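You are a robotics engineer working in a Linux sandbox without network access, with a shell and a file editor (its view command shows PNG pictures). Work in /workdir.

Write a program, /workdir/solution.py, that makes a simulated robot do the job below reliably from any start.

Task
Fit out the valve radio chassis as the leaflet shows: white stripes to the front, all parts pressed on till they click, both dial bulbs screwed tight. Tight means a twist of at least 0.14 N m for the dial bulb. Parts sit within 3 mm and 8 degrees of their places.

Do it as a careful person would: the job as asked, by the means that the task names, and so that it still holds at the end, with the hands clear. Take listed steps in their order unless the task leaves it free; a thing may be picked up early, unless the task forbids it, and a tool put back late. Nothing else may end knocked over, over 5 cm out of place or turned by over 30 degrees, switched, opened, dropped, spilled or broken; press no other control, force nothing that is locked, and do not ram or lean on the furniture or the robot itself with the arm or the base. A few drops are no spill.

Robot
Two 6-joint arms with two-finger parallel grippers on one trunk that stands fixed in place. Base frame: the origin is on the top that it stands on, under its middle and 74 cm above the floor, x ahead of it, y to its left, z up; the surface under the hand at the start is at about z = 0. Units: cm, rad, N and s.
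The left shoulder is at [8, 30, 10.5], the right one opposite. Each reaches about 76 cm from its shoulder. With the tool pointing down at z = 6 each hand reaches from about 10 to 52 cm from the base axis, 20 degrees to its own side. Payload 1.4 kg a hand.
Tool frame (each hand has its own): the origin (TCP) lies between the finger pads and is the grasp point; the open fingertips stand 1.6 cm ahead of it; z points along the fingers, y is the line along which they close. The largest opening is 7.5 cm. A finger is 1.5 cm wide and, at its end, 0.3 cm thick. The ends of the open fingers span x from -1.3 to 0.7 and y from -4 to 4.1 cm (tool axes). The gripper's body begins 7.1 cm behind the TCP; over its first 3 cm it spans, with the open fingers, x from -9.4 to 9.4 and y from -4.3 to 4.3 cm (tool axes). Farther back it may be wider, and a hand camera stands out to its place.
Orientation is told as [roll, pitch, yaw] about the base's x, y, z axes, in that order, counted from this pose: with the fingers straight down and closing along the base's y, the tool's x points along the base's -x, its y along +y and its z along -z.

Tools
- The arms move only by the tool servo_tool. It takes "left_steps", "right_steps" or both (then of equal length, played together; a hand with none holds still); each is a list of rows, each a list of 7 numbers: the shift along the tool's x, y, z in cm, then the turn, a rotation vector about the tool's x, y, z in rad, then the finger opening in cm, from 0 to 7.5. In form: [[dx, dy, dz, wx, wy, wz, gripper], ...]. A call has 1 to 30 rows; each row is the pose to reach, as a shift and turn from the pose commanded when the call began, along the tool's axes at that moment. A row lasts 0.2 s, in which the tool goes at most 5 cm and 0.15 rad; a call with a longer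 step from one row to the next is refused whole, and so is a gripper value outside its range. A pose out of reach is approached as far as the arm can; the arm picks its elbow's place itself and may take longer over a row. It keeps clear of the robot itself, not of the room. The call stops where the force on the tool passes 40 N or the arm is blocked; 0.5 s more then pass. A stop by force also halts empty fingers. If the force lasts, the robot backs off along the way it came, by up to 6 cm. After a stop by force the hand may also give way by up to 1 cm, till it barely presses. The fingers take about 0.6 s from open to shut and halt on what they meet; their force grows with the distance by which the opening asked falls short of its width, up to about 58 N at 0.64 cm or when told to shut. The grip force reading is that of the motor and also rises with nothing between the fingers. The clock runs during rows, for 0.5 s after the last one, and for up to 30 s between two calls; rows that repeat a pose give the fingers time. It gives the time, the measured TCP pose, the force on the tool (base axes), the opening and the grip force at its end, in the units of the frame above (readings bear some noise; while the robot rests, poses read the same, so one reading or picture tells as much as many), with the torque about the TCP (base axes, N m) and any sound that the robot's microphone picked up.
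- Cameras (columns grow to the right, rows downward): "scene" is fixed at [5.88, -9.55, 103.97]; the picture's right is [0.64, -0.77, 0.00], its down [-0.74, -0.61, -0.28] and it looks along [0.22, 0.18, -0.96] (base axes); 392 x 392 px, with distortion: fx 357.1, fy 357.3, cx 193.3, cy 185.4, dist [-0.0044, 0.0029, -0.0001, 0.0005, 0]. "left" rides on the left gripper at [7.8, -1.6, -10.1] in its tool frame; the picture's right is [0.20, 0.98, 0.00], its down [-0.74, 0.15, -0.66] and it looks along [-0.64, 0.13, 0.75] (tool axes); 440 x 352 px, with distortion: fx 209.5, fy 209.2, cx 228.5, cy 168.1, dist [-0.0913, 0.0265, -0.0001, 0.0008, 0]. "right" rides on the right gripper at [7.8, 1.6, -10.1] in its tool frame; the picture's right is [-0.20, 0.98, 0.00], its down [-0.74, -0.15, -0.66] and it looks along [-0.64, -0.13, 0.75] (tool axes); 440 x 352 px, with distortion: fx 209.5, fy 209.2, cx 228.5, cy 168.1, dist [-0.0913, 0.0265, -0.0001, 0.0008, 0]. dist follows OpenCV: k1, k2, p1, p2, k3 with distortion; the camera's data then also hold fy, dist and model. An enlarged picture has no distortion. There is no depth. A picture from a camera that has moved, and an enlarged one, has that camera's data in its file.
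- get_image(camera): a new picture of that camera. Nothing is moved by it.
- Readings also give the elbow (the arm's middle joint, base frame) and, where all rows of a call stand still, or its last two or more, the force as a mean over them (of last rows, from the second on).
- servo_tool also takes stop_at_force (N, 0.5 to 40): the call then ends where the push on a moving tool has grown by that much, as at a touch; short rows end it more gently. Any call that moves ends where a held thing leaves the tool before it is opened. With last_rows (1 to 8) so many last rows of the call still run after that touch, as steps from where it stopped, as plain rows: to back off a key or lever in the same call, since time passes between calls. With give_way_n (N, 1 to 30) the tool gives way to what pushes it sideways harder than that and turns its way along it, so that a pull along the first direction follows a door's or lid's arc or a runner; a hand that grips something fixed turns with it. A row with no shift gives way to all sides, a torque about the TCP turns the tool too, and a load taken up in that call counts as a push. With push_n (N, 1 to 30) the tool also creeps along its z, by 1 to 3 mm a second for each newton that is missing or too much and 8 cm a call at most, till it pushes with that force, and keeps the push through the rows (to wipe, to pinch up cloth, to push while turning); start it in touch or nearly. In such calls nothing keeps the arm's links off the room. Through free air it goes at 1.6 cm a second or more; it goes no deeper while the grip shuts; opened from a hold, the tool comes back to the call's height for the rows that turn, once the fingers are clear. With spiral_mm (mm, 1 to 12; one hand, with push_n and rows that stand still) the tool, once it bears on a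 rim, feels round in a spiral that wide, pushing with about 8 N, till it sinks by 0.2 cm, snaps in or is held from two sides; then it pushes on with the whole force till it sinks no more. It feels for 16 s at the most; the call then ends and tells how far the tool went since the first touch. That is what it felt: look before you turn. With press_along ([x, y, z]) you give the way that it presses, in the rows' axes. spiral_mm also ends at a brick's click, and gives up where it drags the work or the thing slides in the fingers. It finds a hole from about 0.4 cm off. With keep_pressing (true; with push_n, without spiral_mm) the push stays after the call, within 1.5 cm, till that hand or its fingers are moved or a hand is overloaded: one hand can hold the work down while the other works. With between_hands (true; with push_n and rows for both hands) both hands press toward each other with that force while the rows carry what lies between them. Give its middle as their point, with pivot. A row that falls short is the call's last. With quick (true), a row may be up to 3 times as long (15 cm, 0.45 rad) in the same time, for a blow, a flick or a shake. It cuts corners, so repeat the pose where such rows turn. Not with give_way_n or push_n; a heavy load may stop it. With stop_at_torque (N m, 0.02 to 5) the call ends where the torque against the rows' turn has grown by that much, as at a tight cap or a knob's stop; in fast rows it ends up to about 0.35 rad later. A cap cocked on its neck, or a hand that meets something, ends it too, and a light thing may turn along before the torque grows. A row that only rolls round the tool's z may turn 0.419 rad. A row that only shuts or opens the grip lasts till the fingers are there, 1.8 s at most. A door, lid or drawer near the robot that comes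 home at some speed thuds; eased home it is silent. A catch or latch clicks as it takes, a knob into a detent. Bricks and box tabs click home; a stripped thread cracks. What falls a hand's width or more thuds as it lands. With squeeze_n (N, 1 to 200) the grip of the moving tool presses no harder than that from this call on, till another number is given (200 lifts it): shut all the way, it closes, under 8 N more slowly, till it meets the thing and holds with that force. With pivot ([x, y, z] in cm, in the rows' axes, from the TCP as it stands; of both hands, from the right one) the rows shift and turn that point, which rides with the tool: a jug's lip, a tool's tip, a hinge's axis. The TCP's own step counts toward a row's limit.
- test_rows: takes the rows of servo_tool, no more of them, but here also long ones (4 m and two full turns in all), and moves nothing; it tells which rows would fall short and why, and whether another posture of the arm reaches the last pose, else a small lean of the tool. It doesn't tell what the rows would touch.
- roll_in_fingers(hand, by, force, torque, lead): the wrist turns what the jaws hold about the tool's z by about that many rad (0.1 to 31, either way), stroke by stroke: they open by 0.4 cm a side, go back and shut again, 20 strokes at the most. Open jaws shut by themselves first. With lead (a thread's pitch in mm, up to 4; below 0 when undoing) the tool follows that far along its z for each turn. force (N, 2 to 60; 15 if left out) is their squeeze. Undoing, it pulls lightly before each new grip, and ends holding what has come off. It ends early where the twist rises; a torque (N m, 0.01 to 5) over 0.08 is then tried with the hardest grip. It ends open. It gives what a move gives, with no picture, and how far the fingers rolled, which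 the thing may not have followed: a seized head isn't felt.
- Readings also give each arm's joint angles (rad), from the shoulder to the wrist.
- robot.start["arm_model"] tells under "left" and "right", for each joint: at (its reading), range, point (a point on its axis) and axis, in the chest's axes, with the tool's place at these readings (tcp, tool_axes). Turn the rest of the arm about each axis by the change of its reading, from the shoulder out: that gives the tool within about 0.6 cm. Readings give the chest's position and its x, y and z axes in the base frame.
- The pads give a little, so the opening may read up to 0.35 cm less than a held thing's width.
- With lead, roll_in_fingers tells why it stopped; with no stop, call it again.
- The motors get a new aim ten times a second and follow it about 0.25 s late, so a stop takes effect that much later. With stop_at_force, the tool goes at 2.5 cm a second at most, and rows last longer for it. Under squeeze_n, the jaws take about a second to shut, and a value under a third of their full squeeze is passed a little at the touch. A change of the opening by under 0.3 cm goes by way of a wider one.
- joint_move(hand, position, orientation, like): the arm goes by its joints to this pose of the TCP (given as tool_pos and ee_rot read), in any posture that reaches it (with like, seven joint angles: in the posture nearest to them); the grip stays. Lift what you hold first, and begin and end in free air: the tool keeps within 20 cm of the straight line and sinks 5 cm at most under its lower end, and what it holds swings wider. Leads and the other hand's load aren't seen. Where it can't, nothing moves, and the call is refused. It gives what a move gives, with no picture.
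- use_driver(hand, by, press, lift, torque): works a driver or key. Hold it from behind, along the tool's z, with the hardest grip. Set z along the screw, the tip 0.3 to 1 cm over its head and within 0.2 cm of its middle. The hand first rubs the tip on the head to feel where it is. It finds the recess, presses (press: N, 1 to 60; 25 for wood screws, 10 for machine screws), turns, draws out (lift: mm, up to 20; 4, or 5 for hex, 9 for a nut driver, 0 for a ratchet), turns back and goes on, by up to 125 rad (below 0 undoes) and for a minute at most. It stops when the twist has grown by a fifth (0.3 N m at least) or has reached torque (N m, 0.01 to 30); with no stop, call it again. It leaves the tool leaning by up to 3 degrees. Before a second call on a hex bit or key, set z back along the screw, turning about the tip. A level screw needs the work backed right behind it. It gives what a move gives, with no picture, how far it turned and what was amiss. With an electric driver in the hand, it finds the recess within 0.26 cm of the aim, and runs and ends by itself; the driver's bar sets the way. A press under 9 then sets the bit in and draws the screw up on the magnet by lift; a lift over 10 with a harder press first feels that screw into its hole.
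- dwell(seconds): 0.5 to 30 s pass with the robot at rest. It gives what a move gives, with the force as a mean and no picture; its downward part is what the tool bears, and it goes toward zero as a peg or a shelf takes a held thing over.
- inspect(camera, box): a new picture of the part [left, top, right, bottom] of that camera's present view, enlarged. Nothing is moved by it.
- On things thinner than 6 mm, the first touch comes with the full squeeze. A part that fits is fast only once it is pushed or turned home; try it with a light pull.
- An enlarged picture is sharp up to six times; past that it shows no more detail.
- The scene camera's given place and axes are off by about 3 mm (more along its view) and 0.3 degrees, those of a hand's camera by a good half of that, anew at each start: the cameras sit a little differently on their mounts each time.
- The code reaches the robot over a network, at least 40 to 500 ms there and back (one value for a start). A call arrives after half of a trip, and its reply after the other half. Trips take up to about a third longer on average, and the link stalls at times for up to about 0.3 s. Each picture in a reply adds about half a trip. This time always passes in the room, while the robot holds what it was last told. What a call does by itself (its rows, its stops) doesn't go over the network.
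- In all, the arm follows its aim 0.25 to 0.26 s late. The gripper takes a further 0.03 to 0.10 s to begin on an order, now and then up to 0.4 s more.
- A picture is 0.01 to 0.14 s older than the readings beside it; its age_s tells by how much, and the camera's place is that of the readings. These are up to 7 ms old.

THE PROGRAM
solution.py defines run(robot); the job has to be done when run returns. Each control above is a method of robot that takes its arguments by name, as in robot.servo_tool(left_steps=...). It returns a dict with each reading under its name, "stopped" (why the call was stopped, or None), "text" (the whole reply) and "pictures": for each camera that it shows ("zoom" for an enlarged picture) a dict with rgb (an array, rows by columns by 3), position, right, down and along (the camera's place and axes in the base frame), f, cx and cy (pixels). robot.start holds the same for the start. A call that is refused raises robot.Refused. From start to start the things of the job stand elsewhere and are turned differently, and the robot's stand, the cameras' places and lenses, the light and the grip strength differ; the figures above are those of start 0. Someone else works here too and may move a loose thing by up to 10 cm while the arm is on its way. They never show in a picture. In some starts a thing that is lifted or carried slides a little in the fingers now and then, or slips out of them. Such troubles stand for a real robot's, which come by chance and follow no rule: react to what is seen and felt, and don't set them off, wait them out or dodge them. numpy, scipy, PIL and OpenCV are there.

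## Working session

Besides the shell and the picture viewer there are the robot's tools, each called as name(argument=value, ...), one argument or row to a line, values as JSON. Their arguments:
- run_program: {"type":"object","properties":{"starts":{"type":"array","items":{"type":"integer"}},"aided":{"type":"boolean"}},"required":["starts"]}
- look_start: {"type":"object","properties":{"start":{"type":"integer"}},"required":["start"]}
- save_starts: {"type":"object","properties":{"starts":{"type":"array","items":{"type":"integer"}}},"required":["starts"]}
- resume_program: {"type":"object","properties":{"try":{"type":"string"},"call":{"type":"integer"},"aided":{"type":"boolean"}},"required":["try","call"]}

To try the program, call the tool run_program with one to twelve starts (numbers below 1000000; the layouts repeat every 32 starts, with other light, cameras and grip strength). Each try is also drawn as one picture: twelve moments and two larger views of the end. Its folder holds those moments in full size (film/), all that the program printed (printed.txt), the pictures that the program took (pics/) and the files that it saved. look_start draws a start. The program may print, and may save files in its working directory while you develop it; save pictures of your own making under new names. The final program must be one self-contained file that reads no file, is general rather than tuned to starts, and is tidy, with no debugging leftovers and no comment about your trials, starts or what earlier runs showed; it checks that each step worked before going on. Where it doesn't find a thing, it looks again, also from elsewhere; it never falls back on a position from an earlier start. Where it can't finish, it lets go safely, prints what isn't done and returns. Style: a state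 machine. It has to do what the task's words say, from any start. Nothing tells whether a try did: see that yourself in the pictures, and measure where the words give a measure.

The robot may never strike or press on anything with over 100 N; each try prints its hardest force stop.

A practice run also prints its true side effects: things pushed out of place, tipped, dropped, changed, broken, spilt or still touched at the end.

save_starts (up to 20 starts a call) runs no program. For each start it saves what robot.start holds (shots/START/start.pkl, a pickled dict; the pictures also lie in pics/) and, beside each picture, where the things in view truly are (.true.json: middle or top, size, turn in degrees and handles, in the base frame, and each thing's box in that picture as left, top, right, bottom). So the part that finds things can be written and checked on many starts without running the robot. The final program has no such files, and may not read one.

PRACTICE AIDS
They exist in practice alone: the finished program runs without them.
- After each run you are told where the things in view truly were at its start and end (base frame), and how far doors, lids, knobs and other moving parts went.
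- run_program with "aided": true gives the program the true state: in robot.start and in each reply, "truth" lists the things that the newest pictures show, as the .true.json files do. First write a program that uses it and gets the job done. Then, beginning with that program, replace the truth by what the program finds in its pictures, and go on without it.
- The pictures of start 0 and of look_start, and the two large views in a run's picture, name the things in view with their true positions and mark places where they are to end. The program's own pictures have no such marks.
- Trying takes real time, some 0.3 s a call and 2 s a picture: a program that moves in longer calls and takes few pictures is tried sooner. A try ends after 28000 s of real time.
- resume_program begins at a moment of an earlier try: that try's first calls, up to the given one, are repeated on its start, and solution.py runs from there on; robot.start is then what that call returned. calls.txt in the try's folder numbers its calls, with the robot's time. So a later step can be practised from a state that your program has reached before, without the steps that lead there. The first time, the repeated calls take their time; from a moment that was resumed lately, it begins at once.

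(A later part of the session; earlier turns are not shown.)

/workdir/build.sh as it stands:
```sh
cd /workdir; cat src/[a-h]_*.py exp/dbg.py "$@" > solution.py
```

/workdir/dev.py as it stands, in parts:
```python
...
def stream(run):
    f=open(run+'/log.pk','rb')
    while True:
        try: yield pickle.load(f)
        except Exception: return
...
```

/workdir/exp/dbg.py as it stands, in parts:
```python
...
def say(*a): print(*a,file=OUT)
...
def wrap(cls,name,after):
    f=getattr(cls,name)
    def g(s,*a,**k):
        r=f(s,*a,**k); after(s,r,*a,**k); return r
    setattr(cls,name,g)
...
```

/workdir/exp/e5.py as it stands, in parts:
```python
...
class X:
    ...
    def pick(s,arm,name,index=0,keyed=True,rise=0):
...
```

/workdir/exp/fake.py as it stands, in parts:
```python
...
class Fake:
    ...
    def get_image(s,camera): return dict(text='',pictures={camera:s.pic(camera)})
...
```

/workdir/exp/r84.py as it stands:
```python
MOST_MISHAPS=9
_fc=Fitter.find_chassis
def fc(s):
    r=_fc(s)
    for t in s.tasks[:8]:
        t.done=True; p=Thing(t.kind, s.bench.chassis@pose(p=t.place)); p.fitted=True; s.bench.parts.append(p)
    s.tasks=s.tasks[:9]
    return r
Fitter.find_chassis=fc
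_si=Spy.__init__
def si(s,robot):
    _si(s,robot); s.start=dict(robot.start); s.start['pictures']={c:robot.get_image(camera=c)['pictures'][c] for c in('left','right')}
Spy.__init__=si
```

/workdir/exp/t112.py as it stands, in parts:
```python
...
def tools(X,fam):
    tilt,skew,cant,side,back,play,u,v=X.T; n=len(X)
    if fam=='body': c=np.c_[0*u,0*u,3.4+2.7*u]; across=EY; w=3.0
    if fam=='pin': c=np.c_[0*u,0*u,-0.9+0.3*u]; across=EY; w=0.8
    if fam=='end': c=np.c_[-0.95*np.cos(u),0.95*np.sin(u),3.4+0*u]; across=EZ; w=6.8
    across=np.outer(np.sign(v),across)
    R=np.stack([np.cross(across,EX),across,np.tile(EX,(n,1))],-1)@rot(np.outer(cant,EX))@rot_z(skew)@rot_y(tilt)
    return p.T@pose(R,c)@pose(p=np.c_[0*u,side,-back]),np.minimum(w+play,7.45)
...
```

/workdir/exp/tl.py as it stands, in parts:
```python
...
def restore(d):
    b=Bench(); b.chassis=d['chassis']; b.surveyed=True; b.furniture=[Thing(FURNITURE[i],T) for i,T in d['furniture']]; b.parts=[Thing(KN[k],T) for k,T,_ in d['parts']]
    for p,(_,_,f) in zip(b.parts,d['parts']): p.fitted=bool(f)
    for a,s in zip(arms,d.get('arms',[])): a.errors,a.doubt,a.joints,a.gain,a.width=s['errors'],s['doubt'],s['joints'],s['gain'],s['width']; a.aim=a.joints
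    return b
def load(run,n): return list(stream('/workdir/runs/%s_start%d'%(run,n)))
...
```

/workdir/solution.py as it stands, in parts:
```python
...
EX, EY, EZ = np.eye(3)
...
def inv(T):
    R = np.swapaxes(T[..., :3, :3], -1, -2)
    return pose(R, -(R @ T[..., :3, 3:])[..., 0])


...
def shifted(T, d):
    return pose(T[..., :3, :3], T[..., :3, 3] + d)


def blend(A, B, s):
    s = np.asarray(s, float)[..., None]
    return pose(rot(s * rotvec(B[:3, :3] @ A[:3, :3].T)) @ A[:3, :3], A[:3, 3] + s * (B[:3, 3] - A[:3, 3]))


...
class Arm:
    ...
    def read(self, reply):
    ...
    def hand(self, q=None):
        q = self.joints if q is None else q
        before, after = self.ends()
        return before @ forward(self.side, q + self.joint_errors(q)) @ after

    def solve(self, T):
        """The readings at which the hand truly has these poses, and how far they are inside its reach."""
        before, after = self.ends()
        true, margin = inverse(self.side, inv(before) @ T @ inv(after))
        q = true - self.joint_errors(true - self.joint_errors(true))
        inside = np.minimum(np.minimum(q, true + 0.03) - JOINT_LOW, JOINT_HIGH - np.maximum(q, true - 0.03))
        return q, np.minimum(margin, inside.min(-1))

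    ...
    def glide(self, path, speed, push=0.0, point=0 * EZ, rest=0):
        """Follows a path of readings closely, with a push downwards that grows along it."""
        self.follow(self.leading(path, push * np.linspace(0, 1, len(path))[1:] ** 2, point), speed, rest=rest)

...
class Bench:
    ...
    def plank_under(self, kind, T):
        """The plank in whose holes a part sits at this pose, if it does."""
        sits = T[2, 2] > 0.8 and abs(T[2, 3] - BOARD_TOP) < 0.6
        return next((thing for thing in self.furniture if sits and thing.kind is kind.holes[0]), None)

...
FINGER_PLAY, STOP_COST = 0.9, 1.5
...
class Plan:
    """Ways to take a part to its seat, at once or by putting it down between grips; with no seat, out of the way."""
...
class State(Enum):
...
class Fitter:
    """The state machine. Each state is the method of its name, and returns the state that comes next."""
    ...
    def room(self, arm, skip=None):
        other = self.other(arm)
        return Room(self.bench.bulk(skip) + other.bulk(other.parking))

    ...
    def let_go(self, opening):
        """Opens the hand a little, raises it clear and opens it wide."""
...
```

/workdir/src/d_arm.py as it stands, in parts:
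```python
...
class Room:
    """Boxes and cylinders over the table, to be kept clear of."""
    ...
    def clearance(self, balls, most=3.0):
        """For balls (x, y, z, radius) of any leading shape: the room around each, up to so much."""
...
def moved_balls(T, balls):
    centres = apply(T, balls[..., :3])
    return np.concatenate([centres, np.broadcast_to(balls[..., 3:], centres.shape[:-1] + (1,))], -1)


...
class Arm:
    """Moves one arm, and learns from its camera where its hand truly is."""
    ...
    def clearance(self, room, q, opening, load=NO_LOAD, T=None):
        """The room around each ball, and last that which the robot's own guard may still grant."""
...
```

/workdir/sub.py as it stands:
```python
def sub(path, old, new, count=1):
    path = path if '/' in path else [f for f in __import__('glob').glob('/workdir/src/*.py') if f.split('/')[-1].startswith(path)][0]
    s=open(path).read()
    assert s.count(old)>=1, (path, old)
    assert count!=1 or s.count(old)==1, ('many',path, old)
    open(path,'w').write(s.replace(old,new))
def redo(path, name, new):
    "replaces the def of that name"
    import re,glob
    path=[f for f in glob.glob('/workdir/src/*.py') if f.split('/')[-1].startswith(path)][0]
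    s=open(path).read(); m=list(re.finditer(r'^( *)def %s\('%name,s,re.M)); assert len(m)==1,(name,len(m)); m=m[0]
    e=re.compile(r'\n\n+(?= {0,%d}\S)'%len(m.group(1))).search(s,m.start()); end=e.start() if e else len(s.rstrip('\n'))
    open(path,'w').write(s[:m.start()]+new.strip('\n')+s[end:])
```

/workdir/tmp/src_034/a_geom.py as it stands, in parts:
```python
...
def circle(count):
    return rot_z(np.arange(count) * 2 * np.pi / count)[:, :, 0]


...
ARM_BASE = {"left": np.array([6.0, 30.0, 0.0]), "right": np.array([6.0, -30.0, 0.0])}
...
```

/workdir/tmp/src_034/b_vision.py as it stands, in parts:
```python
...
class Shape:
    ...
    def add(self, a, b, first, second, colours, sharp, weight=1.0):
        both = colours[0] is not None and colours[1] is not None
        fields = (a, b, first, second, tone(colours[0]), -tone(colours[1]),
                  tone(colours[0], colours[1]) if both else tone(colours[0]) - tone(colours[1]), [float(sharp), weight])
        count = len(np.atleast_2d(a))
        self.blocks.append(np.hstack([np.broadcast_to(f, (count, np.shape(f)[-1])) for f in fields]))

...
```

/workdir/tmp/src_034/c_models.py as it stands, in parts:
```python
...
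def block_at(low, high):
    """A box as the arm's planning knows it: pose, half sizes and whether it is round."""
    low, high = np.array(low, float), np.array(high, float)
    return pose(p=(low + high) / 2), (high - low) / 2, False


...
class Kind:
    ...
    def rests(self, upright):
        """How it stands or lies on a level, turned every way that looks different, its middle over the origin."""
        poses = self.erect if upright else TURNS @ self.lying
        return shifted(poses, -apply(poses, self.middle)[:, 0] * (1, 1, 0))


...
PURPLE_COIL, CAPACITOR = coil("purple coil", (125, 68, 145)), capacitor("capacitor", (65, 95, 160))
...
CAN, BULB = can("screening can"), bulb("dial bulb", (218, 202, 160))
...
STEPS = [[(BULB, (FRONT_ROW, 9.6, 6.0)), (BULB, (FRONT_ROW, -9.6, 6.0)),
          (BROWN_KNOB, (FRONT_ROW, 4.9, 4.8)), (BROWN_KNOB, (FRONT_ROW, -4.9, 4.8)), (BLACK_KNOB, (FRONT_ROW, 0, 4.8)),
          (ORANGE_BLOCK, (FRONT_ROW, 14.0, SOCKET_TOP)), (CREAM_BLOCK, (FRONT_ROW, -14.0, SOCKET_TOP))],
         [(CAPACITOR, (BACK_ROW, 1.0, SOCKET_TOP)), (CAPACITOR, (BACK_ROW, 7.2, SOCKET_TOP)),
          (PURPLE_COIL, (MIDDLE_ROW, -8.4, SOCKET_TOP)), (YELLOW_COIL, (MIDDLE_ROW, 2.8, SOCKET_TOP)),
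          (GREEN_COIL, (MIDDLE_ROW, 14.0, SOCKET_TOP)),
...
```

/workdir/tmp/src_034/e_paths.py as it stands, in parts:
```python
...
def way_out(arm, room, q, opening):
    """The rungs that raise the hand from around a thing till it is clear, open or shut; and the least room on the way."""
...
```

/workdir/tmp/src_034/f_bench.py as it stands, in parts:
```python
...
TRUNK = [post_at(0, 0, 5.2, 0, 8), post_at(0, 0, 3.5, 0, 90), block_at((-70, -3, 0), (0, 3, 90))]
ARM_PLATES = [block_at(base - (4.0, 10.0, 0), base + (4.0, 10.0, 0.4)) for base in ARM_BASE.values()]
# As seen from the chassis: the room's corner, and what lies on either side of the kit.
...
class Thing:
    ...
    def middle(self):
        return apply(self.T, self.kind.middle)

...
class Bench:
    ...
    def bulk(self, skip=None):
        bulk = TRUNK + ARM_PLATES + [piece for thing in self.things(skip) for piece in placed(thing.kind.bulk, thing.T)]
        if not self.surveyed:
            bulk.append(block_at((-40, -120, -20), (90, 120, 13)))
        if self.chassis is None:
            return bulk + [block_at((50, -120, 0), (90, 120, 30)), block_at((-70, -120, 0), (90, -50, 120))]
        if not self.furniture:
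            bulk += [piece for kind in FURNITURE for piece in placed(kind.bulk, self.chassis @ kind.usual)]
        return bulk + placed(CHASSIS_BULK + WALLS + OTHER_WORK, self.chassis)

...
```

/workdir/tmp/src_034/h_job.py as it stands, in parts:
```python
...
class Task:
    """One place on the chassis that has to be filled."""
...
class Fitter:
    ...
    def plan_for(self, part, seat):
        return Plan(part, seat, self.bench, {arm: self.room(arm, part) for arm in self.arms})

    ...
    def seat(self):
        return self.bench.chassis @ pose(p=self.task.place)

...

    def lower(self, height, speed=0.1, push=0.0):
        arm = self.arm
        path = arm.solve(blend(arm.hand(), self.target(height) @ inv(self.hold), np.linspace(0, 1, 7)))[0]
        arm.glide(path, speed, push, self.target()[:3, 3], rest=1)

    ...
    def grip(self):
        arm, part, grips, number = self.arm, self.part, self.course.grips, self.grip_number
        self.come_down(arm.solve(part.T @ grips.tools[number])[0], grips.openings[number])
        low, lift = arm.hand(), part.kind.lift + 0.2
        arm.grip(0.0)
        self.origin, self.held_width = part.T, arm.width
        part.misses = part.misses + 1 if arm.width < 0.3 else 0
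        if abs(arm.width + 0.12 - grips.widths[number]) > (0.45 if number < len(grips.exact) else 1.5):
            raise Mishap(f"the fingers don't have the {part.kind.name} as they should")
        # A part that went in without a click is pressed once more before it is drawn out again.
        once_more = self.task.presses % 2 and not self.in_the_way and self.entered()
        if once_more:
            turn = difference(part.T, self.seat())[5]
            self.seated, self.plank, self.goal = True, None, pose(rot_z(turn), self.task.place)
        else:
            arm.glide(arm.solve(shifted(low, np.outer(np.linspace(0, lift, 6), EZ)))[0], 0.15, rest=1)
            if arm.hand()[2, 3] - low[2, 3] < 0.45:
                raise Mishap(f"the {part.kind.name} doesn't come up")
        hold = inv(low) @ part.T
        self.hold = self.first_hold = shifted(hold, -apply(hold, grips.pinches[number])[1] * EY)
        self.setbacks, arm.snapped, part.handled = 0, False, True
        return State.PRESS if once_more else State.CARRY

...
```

View /workdir/tmp/s.png

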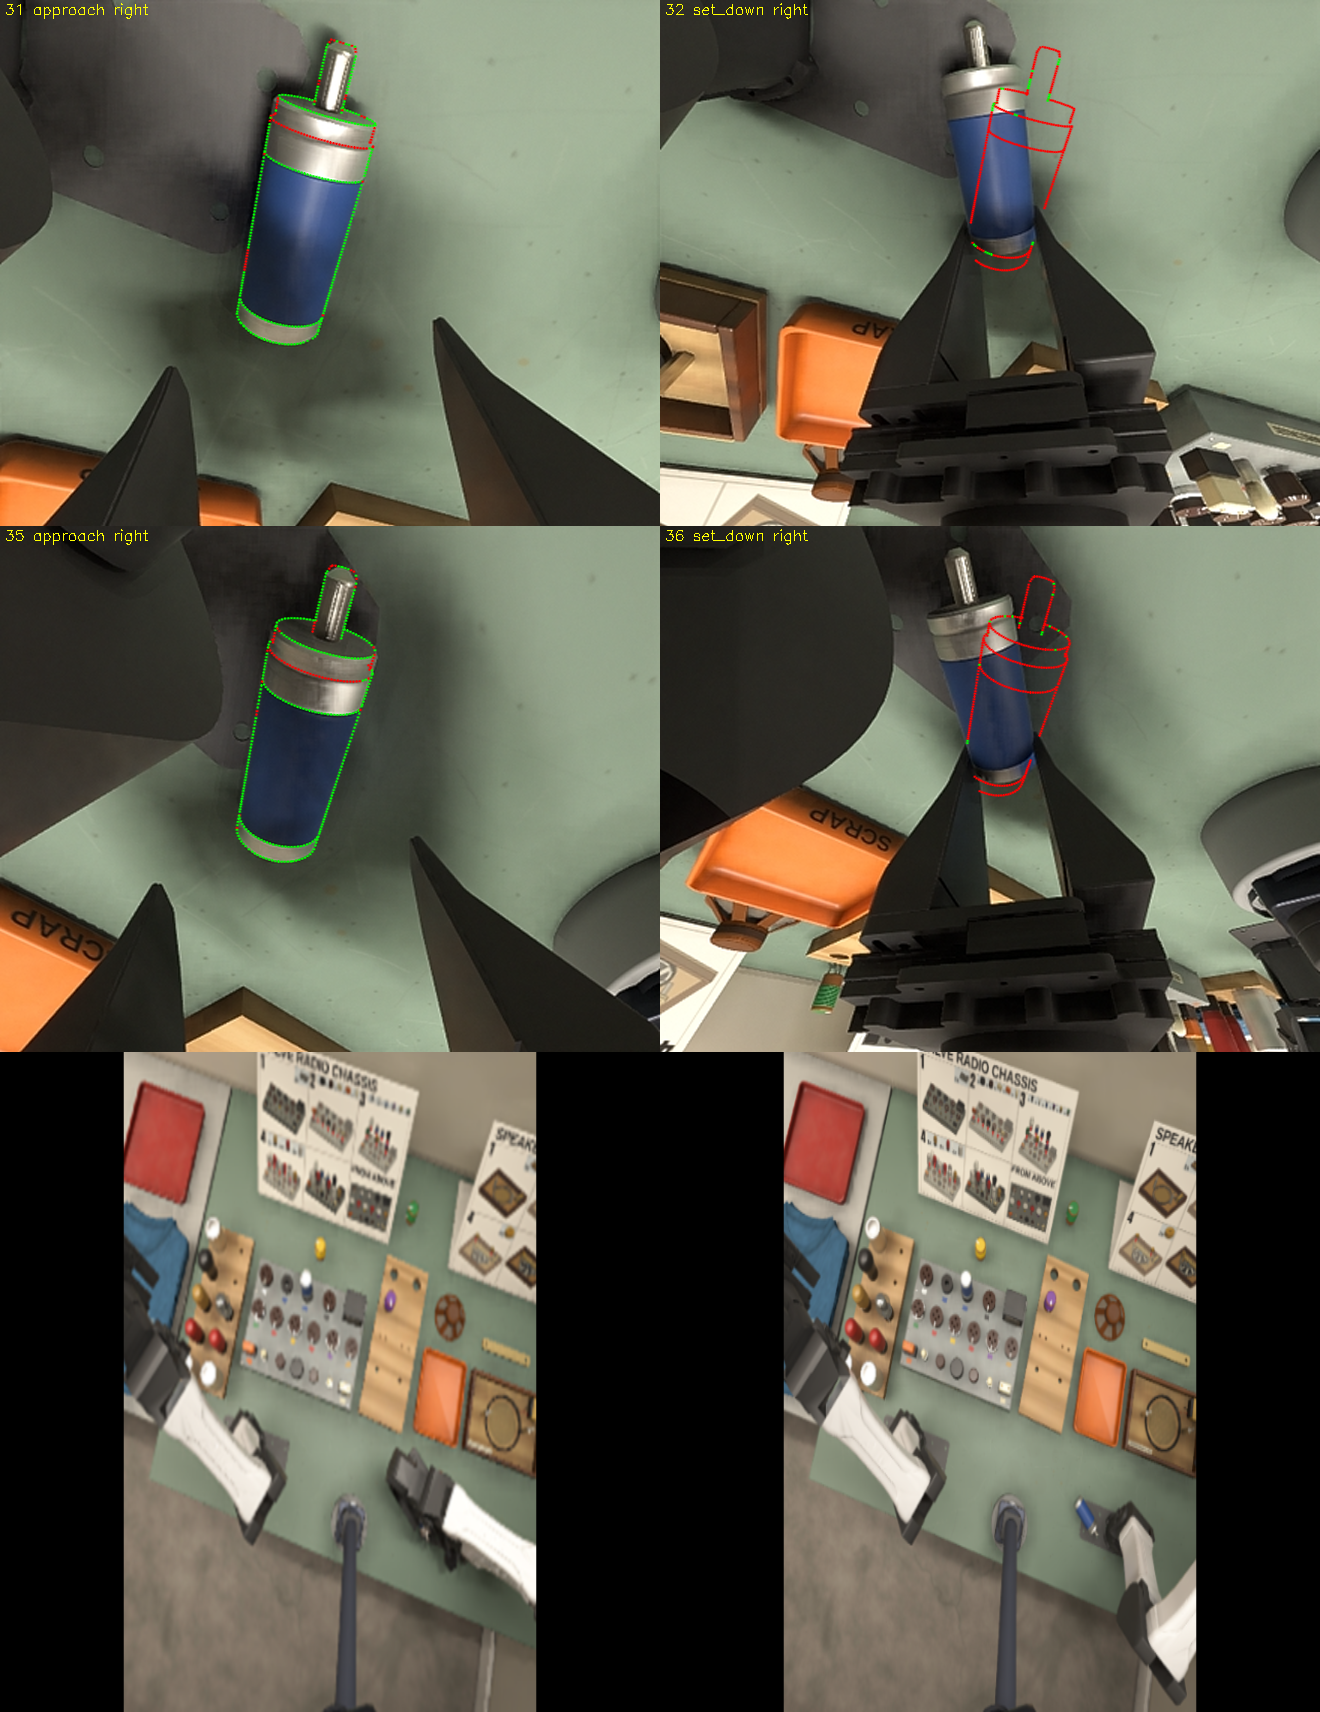

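```bash
cd /workdir && python - <<'E'
import glob,re
for p in sorted(glob.glob('runs/0[23]*_start*/out.txt')):
    last=pick=None
    for l in open(p):
        if l.startswith('    thing'): last=l.strip()
        if l.startswith('    pick'): pick=l.strip()
        if 'lifted F' in l:
            F=[float(x) for x in re.findall(r'-?\d+\.?\d*',l)]
            xyz=[float(x) for x in re.findall(r'-?\d+\.?\d*(?:e[-+]\d+)?',last)][:3]
            near=((xyz[0]-6)**2+(abs(xyz[1])-30)**2)**.5
            if F[2]<-10 or near<15.5: print(p[5:-8],F,'r%.0f'%near,last[6:],pick[:22])
E
cat > exp/r84b.py <<'E'
_pf=Fitter.plan_for
Fitter.plan_for=lambda s,part,seat: Plan(part,seat,s.bench,{a:s.room(a,part) for a in s.arms})
_picks=Plan.picks
def picks(s):
    s.costs=np.where(s.starts.arm==1,s.costs,np.inf); s.cost=s.costs.min(); return _picks(s)
Plan.picks=picks
def probe(s):
    arm=s.arm; low=shifted(s.origin@inv(s.hold),0.4*EZ); here=low
    def to(T):
        arm.glide(arm.solve(blend(arm.hand(),T,np.linspace(0,1,6)))[0],0.15,rest=2); return (arm.hand()[:3,3]-low[:3,3]).round(2),arm.force,arm.width
    for k in range(7):
        here=shifted(low,k*np.array([1.0,1.3,0]))
        say('at',k,to(here)); r=to(shifted(here,1.7*EZ)); say('   up',r)
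        t=s.robot.get_image(camera='right').get('truth'); say('   ',[x for x in (t['things'] if isinstance(t,dict) else t) if 'capac' in str(x)])
        if r[0][2]>1.4:
            say('   up',to(shifted(here,3.2*EZ))); say('   up',to(shifted(here,4.7*EZ))); to(here); break
    s.let_go(s.held_width+FINGER_PLAY)
    return State.DONE
Fitter.carry=probe
E
sh build.sh exp/r84.py exp/r84b.py; (cd tmp; python -c "exec(open('../solution.py').read())")
```

```text
021_start0 [-0.9, -1.0, -2.0] r11 screening can True [16.32 32.46  2.16] [-5.52  0.13] pick left 99 of 1104 z
021_start0 [-0.3, -0.1, -1.3] r14 screening can True [16.04 39.52  2.2 ] [1.95 0.19] pick left 48 of 1104 z
021_start7 [-0.5, 0.2, -1.8] r11 screening can True [16.1  34.73  2.31] [-0.36  1.04] pick left 582 of 1104 
025_start19 [0.3, -0.2, -1.7] r14 capacitor True [13.24 18.29  1.6 ] [-103.17   89.7 ] pick left 744 of 2400 
025_start20 [-0.1, -0.2, -0.3] r15 brown knob True [  2.06 -15.17   0.05] [-1.43  0.15] pick right 35 of 1200 
025_start20 [-1.2, -0.4, -1.6] r15 brown knob True [  1.08 -15.55   1.34] [168.57  90.12] pick right 456 of 1200
025_start20 [0.0, 0.4, -1.6] r15 brown knob True [  3.07 -15.4    1.42] [95.33 89.97] pick right 360 of 1200
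025_start21 [-0.7, -0.4, -2.9] r13 capacitor True [14.31 20.21  1.52] [120.75  89.97] pick left 6303 of 2400
025_start22 [-1.1, -0.3, -2.0] r12 screening can True [17.17 32.96  2.18] [-0.49  0.04] pick left 123 of 1200 
025_start22 [0.3, -1.0, -1.5] r15 screening can True [17.16 39.96  2.19] [-0.02  0.11] pick left 48 of 1200 z
025_start24 [0.3, -0.9, -1.8] r14 capacitor True [ 5.13 16.03  1.54] [-3.11 89.82] pick left 696 of 2400 
025_start29 [0.7, -0.1, -1.8] r13 orange block True [  6.81 -16.76   0.89] [163.14  90.58] pick right 316 of 800 
025_start29 [-0.9, -0.1, -1.4] r14 capacitor True [ 5.06 16.42  1.58] [74.99 90.3 ] pick left 744 of 2400 
026_start28 [-1.2, -0.2, -2.2] r11 screening can True [16.94 33.46  2.1 ] [-0.9   0.05] pick left 123 of 1200 
026_start28 [-0.5, -1.1, -1.7] r15 screening can True [16.92 40.42  2.15] [-1.04  0.18] pick left 48 of 1200 z
026_start30 [0.0, 1.3, -1.6] r15 screening can True [19.7  35.42  2.21] [2.49 0.98] pick left 630 of 1200 
026_start32 [-0.9, 0.2, -1.5] r11 screening can True [16.83 32.95  2.09] [1.83 0.1 ] pick left 99 of 1200 z
026_start32 [-1.1, 0.1, -1.1] r15 screening can True [16.54 39.96  2.15] [3.03 0.21] pick left 71 of 1200 z
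026_start34 [-0.4, 0.7, -1.5] r11 cream block True [15.7  24.03  0.7 ] [-61.26  89.96] pick left 2914 of 800 
026_start36 [0.2, -0.3, -0.6] r14 cream block True [  6.69 -15.68   0.89] [-102.55   90.9 ] pick right 300 of 800 
026_start37 [-1.2, 0.1, -1.4] r15 screening can True [20.06 33.55  2.12] [-0.14  0.27] pick left 118 of 1200 
026_start38 [0.2, -0.6, -1.1] r13 purple coil True [ 2.17 17.58  1.71] [-121.74    0.91] pick left 22 of 1200 z
026_start39 [-0.1, -0.3, -2.0] r11 screening can True [16.09 34.09  2.12] [-0.06  0.86] pick left 5 of 1200 z 
026_start39 [0.9, -0.7, -2.0] r15 screening can True [15.92 41.17  2.13] [-0.84  0.2 ] pick left 48 of 1200 z
029_start22 [-1.0, -0.6, -2.4] r12 screening can True [17.14 32.99  2.15] [-1.19  0.15] pick left 123 of 1200 
029_start22 [0.5, -0.4, -1.4] r15 screening can True [17.12 40.08  2.19] [0.02 0.18] pick left 48 of 1200 z
029_start36 [-0.1, -0.2, -1.8] r14 cream block True [  6.62 -15.66   0.87] [-98.72  92.41] pick right 300 of 800 
029_start36 [-0.5, -1.0, -1.0] r11 screening can True [16.89 29.41  2.21] [0.65 0.05] pick left 625 of 1200 
029_start36 [-0.3, -0.6, -2.4] r13 screening can True [16.87 36.36  2.12] [0.39 0.17] pick left 71 of 1200 z
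029_start41 [-0.7, -0.2, -1.6] r13 screening can True [18.18 34.84  2.16] [0.92 0.19] pick left 118 of 1200 
029_start44 [0.3, -0.3, -2.3] r13 capacitor True [ 4.8  17.51  1.62] [169.25  90.07] pick left 744 of 2400 
029_start45 [-0.1, 0.0, -2.1] r14 capacitor True [  2.82 -16.47   1.62] [-169.37   90.1 ] pick right 744 of 2400
029_start47 [-0.6, 0.3, -1.8] r14 screening can True [16.76 38.3   2.2 ] [-0.24  0.29] pick left 48 of 1200 z
029_start66 [-1.7, -0.5, -1.2] r12 cream block True [16.57 25.07  0.75] [-116.57   88.36] pick left 4267 of 800 
029_start66 [-0.9, -0.2, -1.7] r14 capacitor True [ 7.45 43.99  1.53] [81.89 89.99] pick left 744 of 2400 
032_start36 [-0.1, 0.1, -1.0] r14 cream block True [  6.58 -15.62   0.71] [-137.54   90.66] pick right 316 of 800 
032_start36 [0.0, -0.3, -2.2] r11 screening can True [17.12 29.15  2.07] [-0.56  0.38] pick left 74 of 1200 z
032_start36 [-0.1, 0.8, -2.1] r13 screening can True [17.08 36.18  2.06] [-0.47  0.19] pick left 71 of 1200 z
032_start47 [0.0, -0.6, -1.2] r14 screening can True [16.8  38.3   2.18] [0.13 0.22] pick left 71 of 1200 z
032_start53 [0.8, -0.3, -2.4] r13 capacitor True [13.72 19.42  1.55] [95.25 89.95] pick right 5397 of 240
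032_start54 [-0.3, -0.6, -2.6] r12 screening can True [17.17 33.7   2.17] [-1.    0.13] pick left 123 of 1200 
032_start54 [-0.2, -0.7, -1.3] r15 screening can True [17.19 40.65  2.19] [-0.28  0.08] pick left 48 of 1200 z
032_start56 [0.2, -0.4, -1.6] r15 capacitor True [ 5.14 15.32  1.54] [36.76 90.04] pick left 744 of 2400 
032_start58 [0.1, 0.2, -1.3] r15 capacitor True [10.11 44.89  1.56] [-110.74   89.92] pick left 3157 of 2400
032_start59 [0.5, -0.9, -2.0] r15 screening can True [20.45 34.48  2.21] [-1.91  0.12] pick left 71 of 1200 z
033_start56 [-0.1, 0.2, -1.5] r15 capacitor True [ 5.15 15.32  1.55] [37.55 90.04] pick left 744 of 2400 
033_start60 [-0.1, 0.6, -1.7] r12 screening can True [17.46 34.37  2.  ] [-3.11  0.17] pick left 123 of 1200 
033_start61 [-0.7, 0.2, -1.8] r13 orange block True [  7.25 -16.82   0.81] [32.25 89.81] pick right 316 of 800 
033_start62 [-0.6, -0.9, -1.2] r15 screening can True [20.77 33.24  2.15] [3.27 0.2 ] pick left 118 of 1200 
033_start64 [-1.3, -0.3, -2.2] r11 screening can True [16.95 32.83  2.13] [1.8  0.31] pick left 123 of 1200 
033_start64 [-1.0, -0.7, -1.4] r14 screening can True [16.6  39.87  2.19] [3.16 0.29] pick left 71 of 1200 z
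033_start68 [-0.7, 0.7, -1.5] r13 cream block True [  7.3  -16.62   0.7 ] [-160.44   90.62] pick right 316 of 800 
033_start68 [-0.8, -0.6, -1.2] r12 screening can True [17.69 28.31  2.19] [0.11 0.04] pick left 649 of 1200 
033_start68 [0.6, -0.2, -1.5] r13 screening can True [17.71 35.36  2.12] [1.29 0.15] pick left 71 of 1200 z
034_start70 [1.3, -0.4, -1.6] r13 capacitor True [ 8.73 42.88  1.55] [104.69  88.97] pick left 744 of 2400 
034_start70 [0.3, 0.3, -1.4] r13 purple coil True [ 2.13 17.59  1.71] [-121.5     0.81] pick left 22 of 1200 z
034_start71 [-0.5, -1.8, -2.2] r11 screening can True [16.34 34.    2.11] [0.   0.35] pick left 124 of 1200 
034_start71 [-0.5, 0.1, -1.9] r15 screening can True [16.31 41.1   2.19] [-1.18  0.38] pick left 48 of 1200 z
034_start73 [-1.4, 0.3, -2.2] r13 screening can True [18.67 34.46  2.19] [-1.07  0.16] pick left 99 of 1200 z
034_start76 [1.0, 0.1, -2.3] r13 capacitor True [ 5.43 16.89  1.54] [-71.16  89.71] pick left 936 of 2400 
034_start76 [0.4, 0.4, -2.6] r14 capacitor True [ 5.03 16.37  1.6 ] [54.79 90.12] pick left 744 of 2400 
034_start79 [-0.7, 0.0, -1.7] r15 screening can True [17.56 39.69  2.17] [-0.05  0.29] pick left 48 of 1200 z
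034_start98 [0.3, 1.5, -0.1] r13 cream block True [17.28 23.99  0.74] [14.1  91.46] pick left 5590 of 800 
037_start84 [-1.2, -0.5, -15.0] r11 capacitor True [  4.36 -18.65   1.47] [23.05 89.74] pick right 3901 of 240
037_start84 [-1.4, 0.0, -18.5] r9 capacitor True [  4.47 -20.85   1.47] [-23.99  89.92] pick right 11817 of 24
```

resume_program(
  try="035_start84",
  call=617,
  aided=true,
)

```text
start 84: the program ran to its end; ended at 1252 s after 119 calls; force stops 0; side effects: none; picture: runs/038_start84/film.png
truly, at the start (base frame, cm): valve radio chassis middle [29.5, 21.0, 4.4], turned -90.0 degrees; red valve middle [21.1, 51.0, 5.8], turned -70.0 degrees; red valve middle [21.1, 44.0, 5.8], turned -115.0 degrees; gold valve middle [27.5, 51.0, 5.8], turned -105.0 degrees; clear glass valve middle [27.5, 44.0, 6.2], turned -60.0 degrees; black valve middle [33.9, 51.0, 6.0], turned -120.0 degrees; green coil middle [60.4, -4.4, 3.1], turned -163.0 degrees; yellow coil middle [46.2, 20.6, 3.1], turned 162.0 degrees; purple coil middle [41.5, -1.8, 3.6], turned -83.0 degrees; screening can middle [40.3, 51.1, 5.6], turned -90.0 degrees; screening can middle [14.7, 50.9, 5.6], turned -90.0 degrees; screening can middle [14.7, 43.9, 5.6], turned -90.0 degrees; blue capacitor middle [47.5, 31.2, 1.5], turned -94.0 degrees; blue capacitor middle [49.0, 49.6, 1.5], turned -146.0 degrees; dial bulb middle [28.7, -1.2, 2.7], turned -93.0 degrees; dial bulb middle [28.4, -8.2, 2.7], turned -93.0 degrees
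truly, at the end (base frame, cm): valve radio chassis middle [29.5, 21.0, 4.4], turned -90.0 degrees; red valve middle [21.1, 51.0, 5.8], turned -70.0 degrees; red valve middle [21.1, 44.0, 5.8], turned -115.0 degrees; gold valve middle [27.5, 51.0, 5.8], turned -105.0 degrees; clear glass valve middle [27.5, 44.0, 6.2], turned -60.0 degrees; black valve middle [33.9, 51.0, 6.0], turned -120.0 degrees; green coil middle [60.4, -4.4, 3.1], turned -163.0 degrees; yellow coil middle [46.2, 20.6, 3.1], turned 162.0 degrees; purple coil middle [41.5, -1.8, 3.6], turned -83.0 degrees; screening can middle [40.3, 51.1, 5.6], turned -90.0 degrees; screening can middle [14.7, 50.9, 5.6], turned -90.0 degrees; screening can middle [14.7, 43.9, 5.6], turned -90.0 degrees; blue capacitor middle [36.7, 22.0, 8.6], turned -11.0 degrees; blue capacitor middle [8.7, -16.3, 1.5], turned -53.0 degrees; dial bulb middle [22.2, 30.6, 6.5], turned -16.0 degrees; dial bulb middle [22.2, 11.4, 6.5], turned -180.0 degrees
Not done: the capacitor at (7.2, 7.2) on the chassis.
```

```bash
cd /workdir && cp tmp/final_1.py solution.py; sed -n '/^SEARCH/,$p' runs/038_start84/out.txt | grep -v "^      search\|^      learn" | cut -c1-260 | head -60
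```

```text
SEARCH  t1175 call 74 view 19 cpu 14
    missing []
CHOOSE  t1175 call 74 view 19 cpu 14
INSPECT capacitor t1175 call 74 view 19 cpu 14
      chassis not seen, view 20
    thing capacitor True [  4.35 -18.62   1.52] [-164.13   90.13]
PLAN capacitor t1195 call 81 view 21 cpu 15
APPROACH capacitor t1195 call 81 view 21 cpu 16
    allowed False 0.8 [ 2.11 -0.51  2.57  1.01 -0.02 -1.07]
    allowed True 1.0 [ 1.12 -0.29  2.5   0.95 -0.1   0.45]
    thing capacitor True [  4.3  -18.59   1.5 ] [12.94 89.26]
    pick right 3901 of 2400 z [-0.11 -0.03 -0.99]
GRIP capacitor t1204 call 89 view 22 cpu 16
    down [ 0.   -0.07  0.03 -0.22  0.02 -0.15] [0.  0.1 1.2]
    grip (0.0,) 2.85
    lifted F [ -2.2  -1.3 -16. ]
at 0 (array([ 0.05,  0.11, -0.  ]), array([ 1.03, -0.31,  2.45]), 2.85)
   up (array([0.06, 0.01, 0.3 ]), array([ -1.49,  -1.07, -17.83]), 2.85)
    [{'name': 'blue capacitor', 'centre': [36.7, 22.0, 8.6], 'size': [3.0, 3.0, 8.3], 'yaw': -11.0, 'tilt': 0, 'foot_top_z': [4.4, 12.7]}, {'name': 'blue capacitor', 'centre': [6.3, -20.3, 1.8], 'size': [3.0, 3.0, 8.3], 'yaw': -54.0, 'tilt': 83, 'foot_top_z': 
at 1 (array([0.82, 1.  , 0.05]), array([-1.38, -1.64, -0.68]), 2.85)
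   up (array([1.  , 1.2 , 0.78]), array([ -2.96,  -1.07, -10.56]), 2.85)
    [{'name': 'blue capacitor', 'centre': [36.7, 22.0, 8.6], 'size': [3.0, 3.0, 8.3], 'yaw': -11.0, 'tilt': 0, 'foot_top_z': [4.4, 12.7]}, {'name': 'blue capacitor', 'centre': [7.2, -19.0, 2.0], 'size': [3.0, 3.0, 8.3], 'yaw': -53.0, 'tilt': 78, 'foot_top_z': 
at 2 (array([1.33, 1.49, 0.27]), array([-2.34, -1.86,  1.91]), 2.85)
   up (array([1.99, 2.39, 1.23]), array([-0.45, -0.19, -5.08]), 2.85)
    [{'name': 'blue capacitor', 'centre': [36.7, 22.0, 8.6], 'size': [3.0, 3.0, 8.3], 'yaw': -11.0, 'tilt': 0, 'foot_top_z': [4.4, 12.7]}, {'name': 'blue capacitor', 'centre': [8.3, -17.8, 2.4], 'size': [3.0, 3.0, 8.3], 'yaw': -54.0, 'tilt': 77, 'foot_top_z': 
at 3 (array([2.47, 2.99, 0.41]), array([-1.25, -1.52,  3.35]), 2.85)
   up (array([3.04, 3.89, 1.67]), array([ 0.28, -0.04, -2.18]), 2.85)
    [{'name': 'blue capacitor', 'centre': [36.7, 22.0, 8.6], 'size': [3.0, 3.0, 8.3], 'yaw': -11.0, 'tilt': 0, 'foot_top_z': [4.4, 12.7]}, {'name': 'blue capacitor', 'centre': [9.3, -16.3, 2.9], 'size': [3.0, 3.0, 8.3], 'yaw': -53.0, 'tilt': 77, 'foot_top_z': 
   up (array([3.09, 3.92, 3.09]), array([-0.12, -0.32, -1.99]), 2.85)
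   up (array([3.  , 3.89, 4.52]), array([ 0.06,  0.02, -1.82]), 2.85)
    grip (3.75,) 3.78
    grip (7.5,) 7.42
```

```bash
cd /workdir && cat > tmp/e131.py <<'E'
from sub import *
sub('f','ARM_PLATES = [block_at(base - (4.0, 10.0, 0), base + (4.0, 10.0, 0.4)) for base in ARM_BASE.values()]',
        'ARM_FEET = [block_at(base - (3.6, 10.0, 0), base + (3.6, 10.0, 5.5)) for base in ARM_BASE.values()]')
sub('f','TRUNK + ARM_PLATES +','TRUNK + ARM_FEET +')
sub('h','''    def lower(self, height, speed=0.1, push=0.0):''','''    def draw_clear(self, hand):
        """Slides the gripped part away from an arm's foot, under whose edge it may be caught. Gives the shift."""
        arm, part, room = self.arm, self.part, self.room(self.arm, self.part)
        lengths = np.arange(8.0)
        shifts = circle(16)[:, None] * lengths[:, None]
        low, high = (moved_balls(shifted(part.T, shifts + z * EZ), part.kind.balls) for z in (0.5, 3.0))
        from_feet = Room(ARM_FEET).clearance(high, 2.5).min(-1)
        if from_feet[0, 0] > 0.6:
            return np.zeros(3)
        q, margins = arm.solve(shifted(hand, shifts + 0.3 * EZ))
        gaps = arm.clearance(room, q, arm.width).min(-1)
        free = (margins > 0) & (gaps > min(gaps[0, 0], 0.3) - 0.1) & (room.clearance(low).min(-1) > np.minimum(from_feet - 0.5, 0))
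        worth = np.where(np.logical_and.accumulate(free, 1), from_feet - 0.1 * lengths, -np.inf)
        way, far = np.unravel_index(np.argmax(worth), worth.shape)
        if far:
            arm.glide(q[way, :far + 1], 0.1, rest=2)
        return shifts[way, far]

    def lower(self, height, speed=0.1, push=0.0):''')
sub('h','''        else:
            arm.glide(arm.solve(shifted(low, np.outer(''','''        else:
            shift = self.draw_clear(low)
            low = shifted(low, shift)
            self.origin = part.T = shifted(part.T, shift)
            arm.glide(arm.solve(shifted(low, np.outer(''')
E
PYTHONPATH=. python tmp/e131.py; grep -n ARM_PLATES src/*.py
cat > exp/t153.py <<'E'
"""plans near the feet, before and after; and the slide"""
exec(open('/workdir/exp/tl.py').read())
exec(open('/workdir/src/h_job.py').read())
np.set_printoptions(precision=1,suppress=True,linewidth=190)
Arm.glide=lambda *a,**k:0
def trial(b,p,place,tag):
    f=Fitter.__new__(Fitter); f.bench=b; f.arms=arms; f.part=p; f.in_the_way=False; f.task=Task(p.kind,place)
    out=[]; keep=list(ARM_FEET)
    for feet in([block_at(base-(4,10,0),base+(4,10,.4)) for base in ARM_BASE.values()],keep):
        ARM_FEET[:]=feet; pl=f.plan_for(p,f.seat()); out.append('%.1f/%d'%(pl.cost,len(pl.starts.cost)))
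    res=[]
    for a,g in list(pl.picks())[:2]:
        T=p.T@pl.grips.tools[g]; a.joints=a.solve(T)[0]; a.width=pl.grips.widths[g]; f.arm=a
        res.append((a.side,'out %.1f'%way_out(a,f.room(a),a.joints,pl.grips.openings[g])[1],f.draw_clear(T)[:2].round(1).tolist()))
    print(tag,p.kind.name,p.middle()[:2],out,res)
PL={k:pl for s in STEPS for k,pl in s}
d=[d for d in load('037',84) if d['name']=='snap'][1]; b=restore(d); p=[p for p in b.parts if p.kind is CAPACITOR and not p.fitted][0]
trial(b,p,PL[CAPACITOR],'84')
for xy,k in(((7.5,-21.5),22),((5.2,-22.8),23),((6,-19.5),6),((10.5,-22),6),((6,19),0),((6,41),2)):
    p.T=shifted(CAPACITOR.rests(False)[k],(*xy,0)); trial(b,p,PL[CAPACITOR],'k%d'%k)
for run,n in(('033',61),('034',70),('034',76),('032',53),('034',98),('034',71)):
    S=[d for d in stream('runs/%s_start%d'%(run,n)) if d['name']=='snap']; seen=set()
    for d in S[::-1]:
        b=restore(d)
        for p in b.parts:
            m=p.middle(); key=(p.kind,round(m[0]/3),round(m[1]/3))
            if not p.fitted and np.hypot(m[0]-6,abs(m[1])-30)<(11.5 if p.kind is CAN else 16) and key not in seen: seen.add(key); trial(b,p,PL[p.kind],str(n))
E
time python exp/t153.py
```

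```text
84 capacitor [  7.8 -18.2] ['8.8/222', '9.8/49'] [('right', 'out 0.6', [0.0, 3.0]), ('right', 'out 0.2', [0.0, 3.0])]
k22 capacitor [  7.5 -21.5] ['9.1/248', 'inf/0'] []
k23 capacitor [  5.2 -22.8] ['10.5/69', 'inf/0'] []
k6 capacitor [  6.  -19.5] ['8.3/152', '8.9/95'] [('right', 'out 0.5', [0.0, 0.0]), ('right', 'out 0.5', [0.0, 0.0])]
k6 capacitor [ 10.5 -22. ] ['10.4/40', '13.2/10'] [('right', 'out -0.1', [3.0, 0.0]), ('right', 'out 0.2', [3.7, 1.5])]
k0 capacitor [ 6. 19.] ['8.2/302', 'inf/0'] []
k2 capacitor [ 6. 41.] ['14.7/20', 'inf/0'] []
61 capacitor [13.7 18.5] ['8.3/774', '8.3/773'] [('left', 'out 0.6', [0.0, 0.0]), ('left', 'out 0.8', [0.0, 0.0])]
61 orange block [  7.9 -16.2] ['9.4/576', '9.6/469'] [('right', 'out 0.5', [0.0, 0.0]), ('right', 'out 0.5', [0.0, 0.0])]
70 purple coil [ 2.  17.6] ['2.2/84', '2.4/42'] [('left', 'out 0.4', [0.0, 0.0]), ('left', 'out 0.5', [0.0, 0.0])]
53 capacitor [14.4 23.1] ['12.6/162', '12.7/153'] [('left', 'out 0.3', [0.0, 0.0]), ('right', 'out -1.5', [0.0, 0.0])]
98 cream block [16.3 23.4] ['8.7/188', '8.7/188'] [('left', 'out -0.3', [0.0, 0.0]), ('left', 'out -0.1', [0.0, 0.0])]
71 screening can [16.2 34. ] ['1.5/38', '1.5/38'] [('left', 'out 0.4', [0.0, 0.0]), ('left', 'out 0.5', [0.0, 0.0])]
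real	0m17.370s
user	0m19.588s
sys	0m0.351s
```

```bash
cd /workdir && cat > tmp/e132.py <<'E'
from sub import *
sub('f','ARM_FEET = [block_at(base - (3.6, 10.0, 0), base + (3.6, 10.0, 5.5)) for base in ARM_BASE.values()]',
 'ARM_PLATES, OVER_PLATES = ([block_at(base - (4, 10, 0), base + (4, 10, top)) for base in ARM_BASE.values()] for top in (0.4, 20))')
sub('f','TRUNK + ARM_FEET +','TRUNK + ARM_PLATES +')
sub('h','for z in (0.5, 3.0))','for z in (0.5, 8.0))')
sub('h','Room(ARM_FEET).clearance(high, 2.5)','Room(OVER_PLATES).clearance(high, 3.0)')
sub('h','(room.clearance(low).min(-1) > np.minimum(from_feet - 0.5, 0))','(room.clearance(low).min(-1) > -0.2)')
E
PYTHONPATH=. python tmp/e132.py
python - <<'E'
s=open('/workdir/exp/t153.py').read()
a=s.index("    out=[]; keep"); b=s.index("    res=[]")
s=s[:a]+"    pl=f.plan_for(p,f.seat()); out='%.1f/%d'%(pl.cost,len(pl.starts.cost))\n"+s[b:]
open('/workdir/exp/t153.py','w').write(s.replace('[:2]:\n        T=','[:3]:\n        T='))
E
python exp/t153.py; cat >> exp/dbg.py <<'E'
wrap(Fitter,'draw_clear',lambda s,r,h: say('    drawn',r,s.arm.force) if r.any() else 0)
E
sh build.sh exp/r84.py; (cd tmp; python -c "exec(open('../solution.py').read())")
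```

```text
84 capacitor [  7.8 -18.2] 8.8/222 [('right', 'out 0.7', [1.5, 3.7]), ('right', 'out 0.5', [1.5, 3.7]), ('right', 'out 0.6', [1.5, 3.7])]
k22 capacitor [  7.5 -21.5] 9.1/248 [('right', 'out 0.5', [-4.9, 4.9]), ('right', 'out 0.8', [-4.2, 4.2]), ('right', 'out 0.5', [2.1, 2.1])]
k23 capacitor [  5.2 -22.8] 10.5/69 [('right', 'out 0.5', [-2.7, 6.5]), ('right', 'out 0.8', [-2.3, 5.5]), ('right', 'out 0.5', [0.0, 7.0])]
k6 capacitor [  6.  -19.5] 8.3/152 [('right', 'out 0.5', [-7.0, 0.0]), ('right', 'out 0.5', [-7.0, 0.0]), ('right', 'out 0.8', [-7.0, 0.0])]
k6 capacitor [ 10.5 -22. ] 10.4/40 [('right', 'out 0.5', [4.0, 0.0]), ('right', 'out 0.4', [4.6, 1.9]), ('right', 'out 0.8', [4.0, 0.0])]
k0 capacitor [ 6. 19.] 8.2/302 [('left', 'out 0.7', [-1.5, -3.7]), ('left', 'out 0.6', [-1.5, -3.7]), ('left', 'out 0.6', [-1.5, -3.7])]
k2 capacitor [ 6. 41.] 14.7/20 [('left', 'out 0.2', [0.0, 6.0]), ('left', 'out 0.3', [0.0, 6.0]), ('left', 'out 0.3', [0.0, 6.0])]
61 capacitor [13.7 18.5] 8.3/774 [('left', 'out 0.6', [0.0, 0.0]), ('left', 'out 0.8', [0.0, 0.0]), ('left', 'out 0.6', [0.0, 0.0])]
61 orange block [  7.9 -16.2] 9.4/576 [('right', 'out 0.5', [0.0, 0.0]), ('right', 'out 0.5', [0.0, 0.0]), ('right', 'out 0.5', [0.0, 0.0])]
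70 purple coil [ 2.  17.6] 2.2/84 [('left', 'out 0.4', [0.0, 0.0]), ('left', 'out 0.5', [0.0, 0.0]), ('left', 'out 0.4', [0.0, 0.0])]
53 capacitor [14.4 23.1] 12.6/162 [('left', 'out 0.4', [0.0, 0.0]), ('right', 'out -1.5', [0.0, 0.0]), ('right', 'out -1.3', [0.0, 0.0])]
98 cream block [16.3 23.4] 8.7/188 [('left', 'out -0.3', [0.0, 0.0]), ('left', 'out -0.1', [0.0, 0.0]), ('left', 'out -0.1', [0.0, 0.0])]
71 screening can [16.2 34. ] 1.5/38 [('left', 'out 0.4', [0.0, 0.0]), ('left', 'out 0.5', [0.0, 0.0]), ('left', 'out 0.4', [0.0, 0.0])]
```

```bash
cd /workdir && cat > tmp/e133.py <<'E'
from sub import *
sub('h','if from_feet[0, 0] > 0.6:','if from_feet[0, 0] > 0.6 or self.bench.plank_under(part.kind, part.T):')
E
PYTHONPATH=. python tmp/e133.py; python exp/t153.py | head -2; sh build.sh exp/r84.py; (cd tmp; python -c "exec(open('../solution.py').read())")
```

```text
84 capacitor [  7.8 -18.2] 8.8/222 [('right', 'out 0.7', [1.5, 3.7]), ('right', 'out 0.5', [1.5, 3.7]), ('right', 'out 0.6', [1.5, 3.7])]
k22 capacitor [  7.5 -21.5] 9.1/248 [('right', 'out 0.5', [-4.9, 4.9]), ('right', 'out 0.8', [-4.2, 4.2]), ('right', 'out 0.5', [2.1, 2.1])]
```

resume_program(
  try="035_start84",
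  call=617,
  aided=true,
)

```text
start 84: the program ran to its end; ended at 1378 s after 202 calls; force stops 0; side effects: none; picture: runs/039_start84/film.png
truly, at the start (base frame, cm): valve radio chassis middle [29.5, 21.0, 4.4], turned -90.0 degrees; red valve middle [21.1, 51.0, 5.8], turned -70.0 degrees; red valve middle [21.1, 44.0, 5.8], turned -115.0 degrees; gold valve middle [27.5, 51.0, 5.8], turned -105.0 degrees; clear glass valve middle [27.5, 44.0, 6.2], turned -60.0 degrees; black valve middle [33.9, 51.0, 6.0], turned -120.0 degrees; green coil middle [60.4, -4.4, 3.1], turned -163.0 degrees; yellow coil middle [46.2, 20.6, 3.1], turned 162.0 degrees; purple coil middle [41.5, -1.8, 3.6], turned -83.0 degrees; screening can middle [40.3, 51.1, 5.6], turned -90.0 degrees; screening can middle [14.7, 50.9, 5.6], turned -90.0 degrees; screening can middle [14.7, 43.9, 5.6], turned -90.0 degrees; blue capacitor middle [47.5, 31.2, 1.5], turned -94.0 degrees; blue capacitor middle [49.0, 49.6, 1.5], turned -146.0 degrees; dial bulb middle [28.7, -1.2, 2.7], turned -93.0 degrees; dial bulb middle [28.4, -8.2, 2.7], turned -93.0 degrees
truly, at the end (base frame, cm): valve radio chassis middle [29.5, 21.0, 4.4], turned -90.0 degrees; red valve middle [21.1, 51.0, 5.8], turned -70.0 degrees; red valve middle [21.1, 44.0, 5.8], turned -115.0 degrees; gold valve middle [27.5, 51.0, 5.8], turned -105.0 degrees; clear glass valve middle [27.5, 44.0, 6.2], turned -60.0 degrees; black valve middle [33.9, 51.0, 6.0], turned -120.0 degrees; green coil middle [60.4, -4.4, 3.1], turned -163.0 degrees; yellow coil middle [46.2, 20.6, 3.1], turned 162.0 degrees; purple coil middle [41.5, -1.8, 3.6], turned -83.0 degrees; screening can middle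 [40.3, 51.1, 5.6], turned -90.0 degrees; screening can middle [14.7, 50.9, 5.6], turned -90.0 degrees; screening can middle [14.7, 43.9, 5.6], turned -90.0 degrees; blue capacitor middle [36.7, 22.0, 8.6], turned -11.0 degrees; blue capacitor middle [36.8, 28.2, 8.6], turned -176.0 degrees; dial bulb middle [22.2, 30.6, 6.5], turned -16.0 degrees; dial bulb middle [22.2, 11.4, 6.5], turned -180.0 degrees
```

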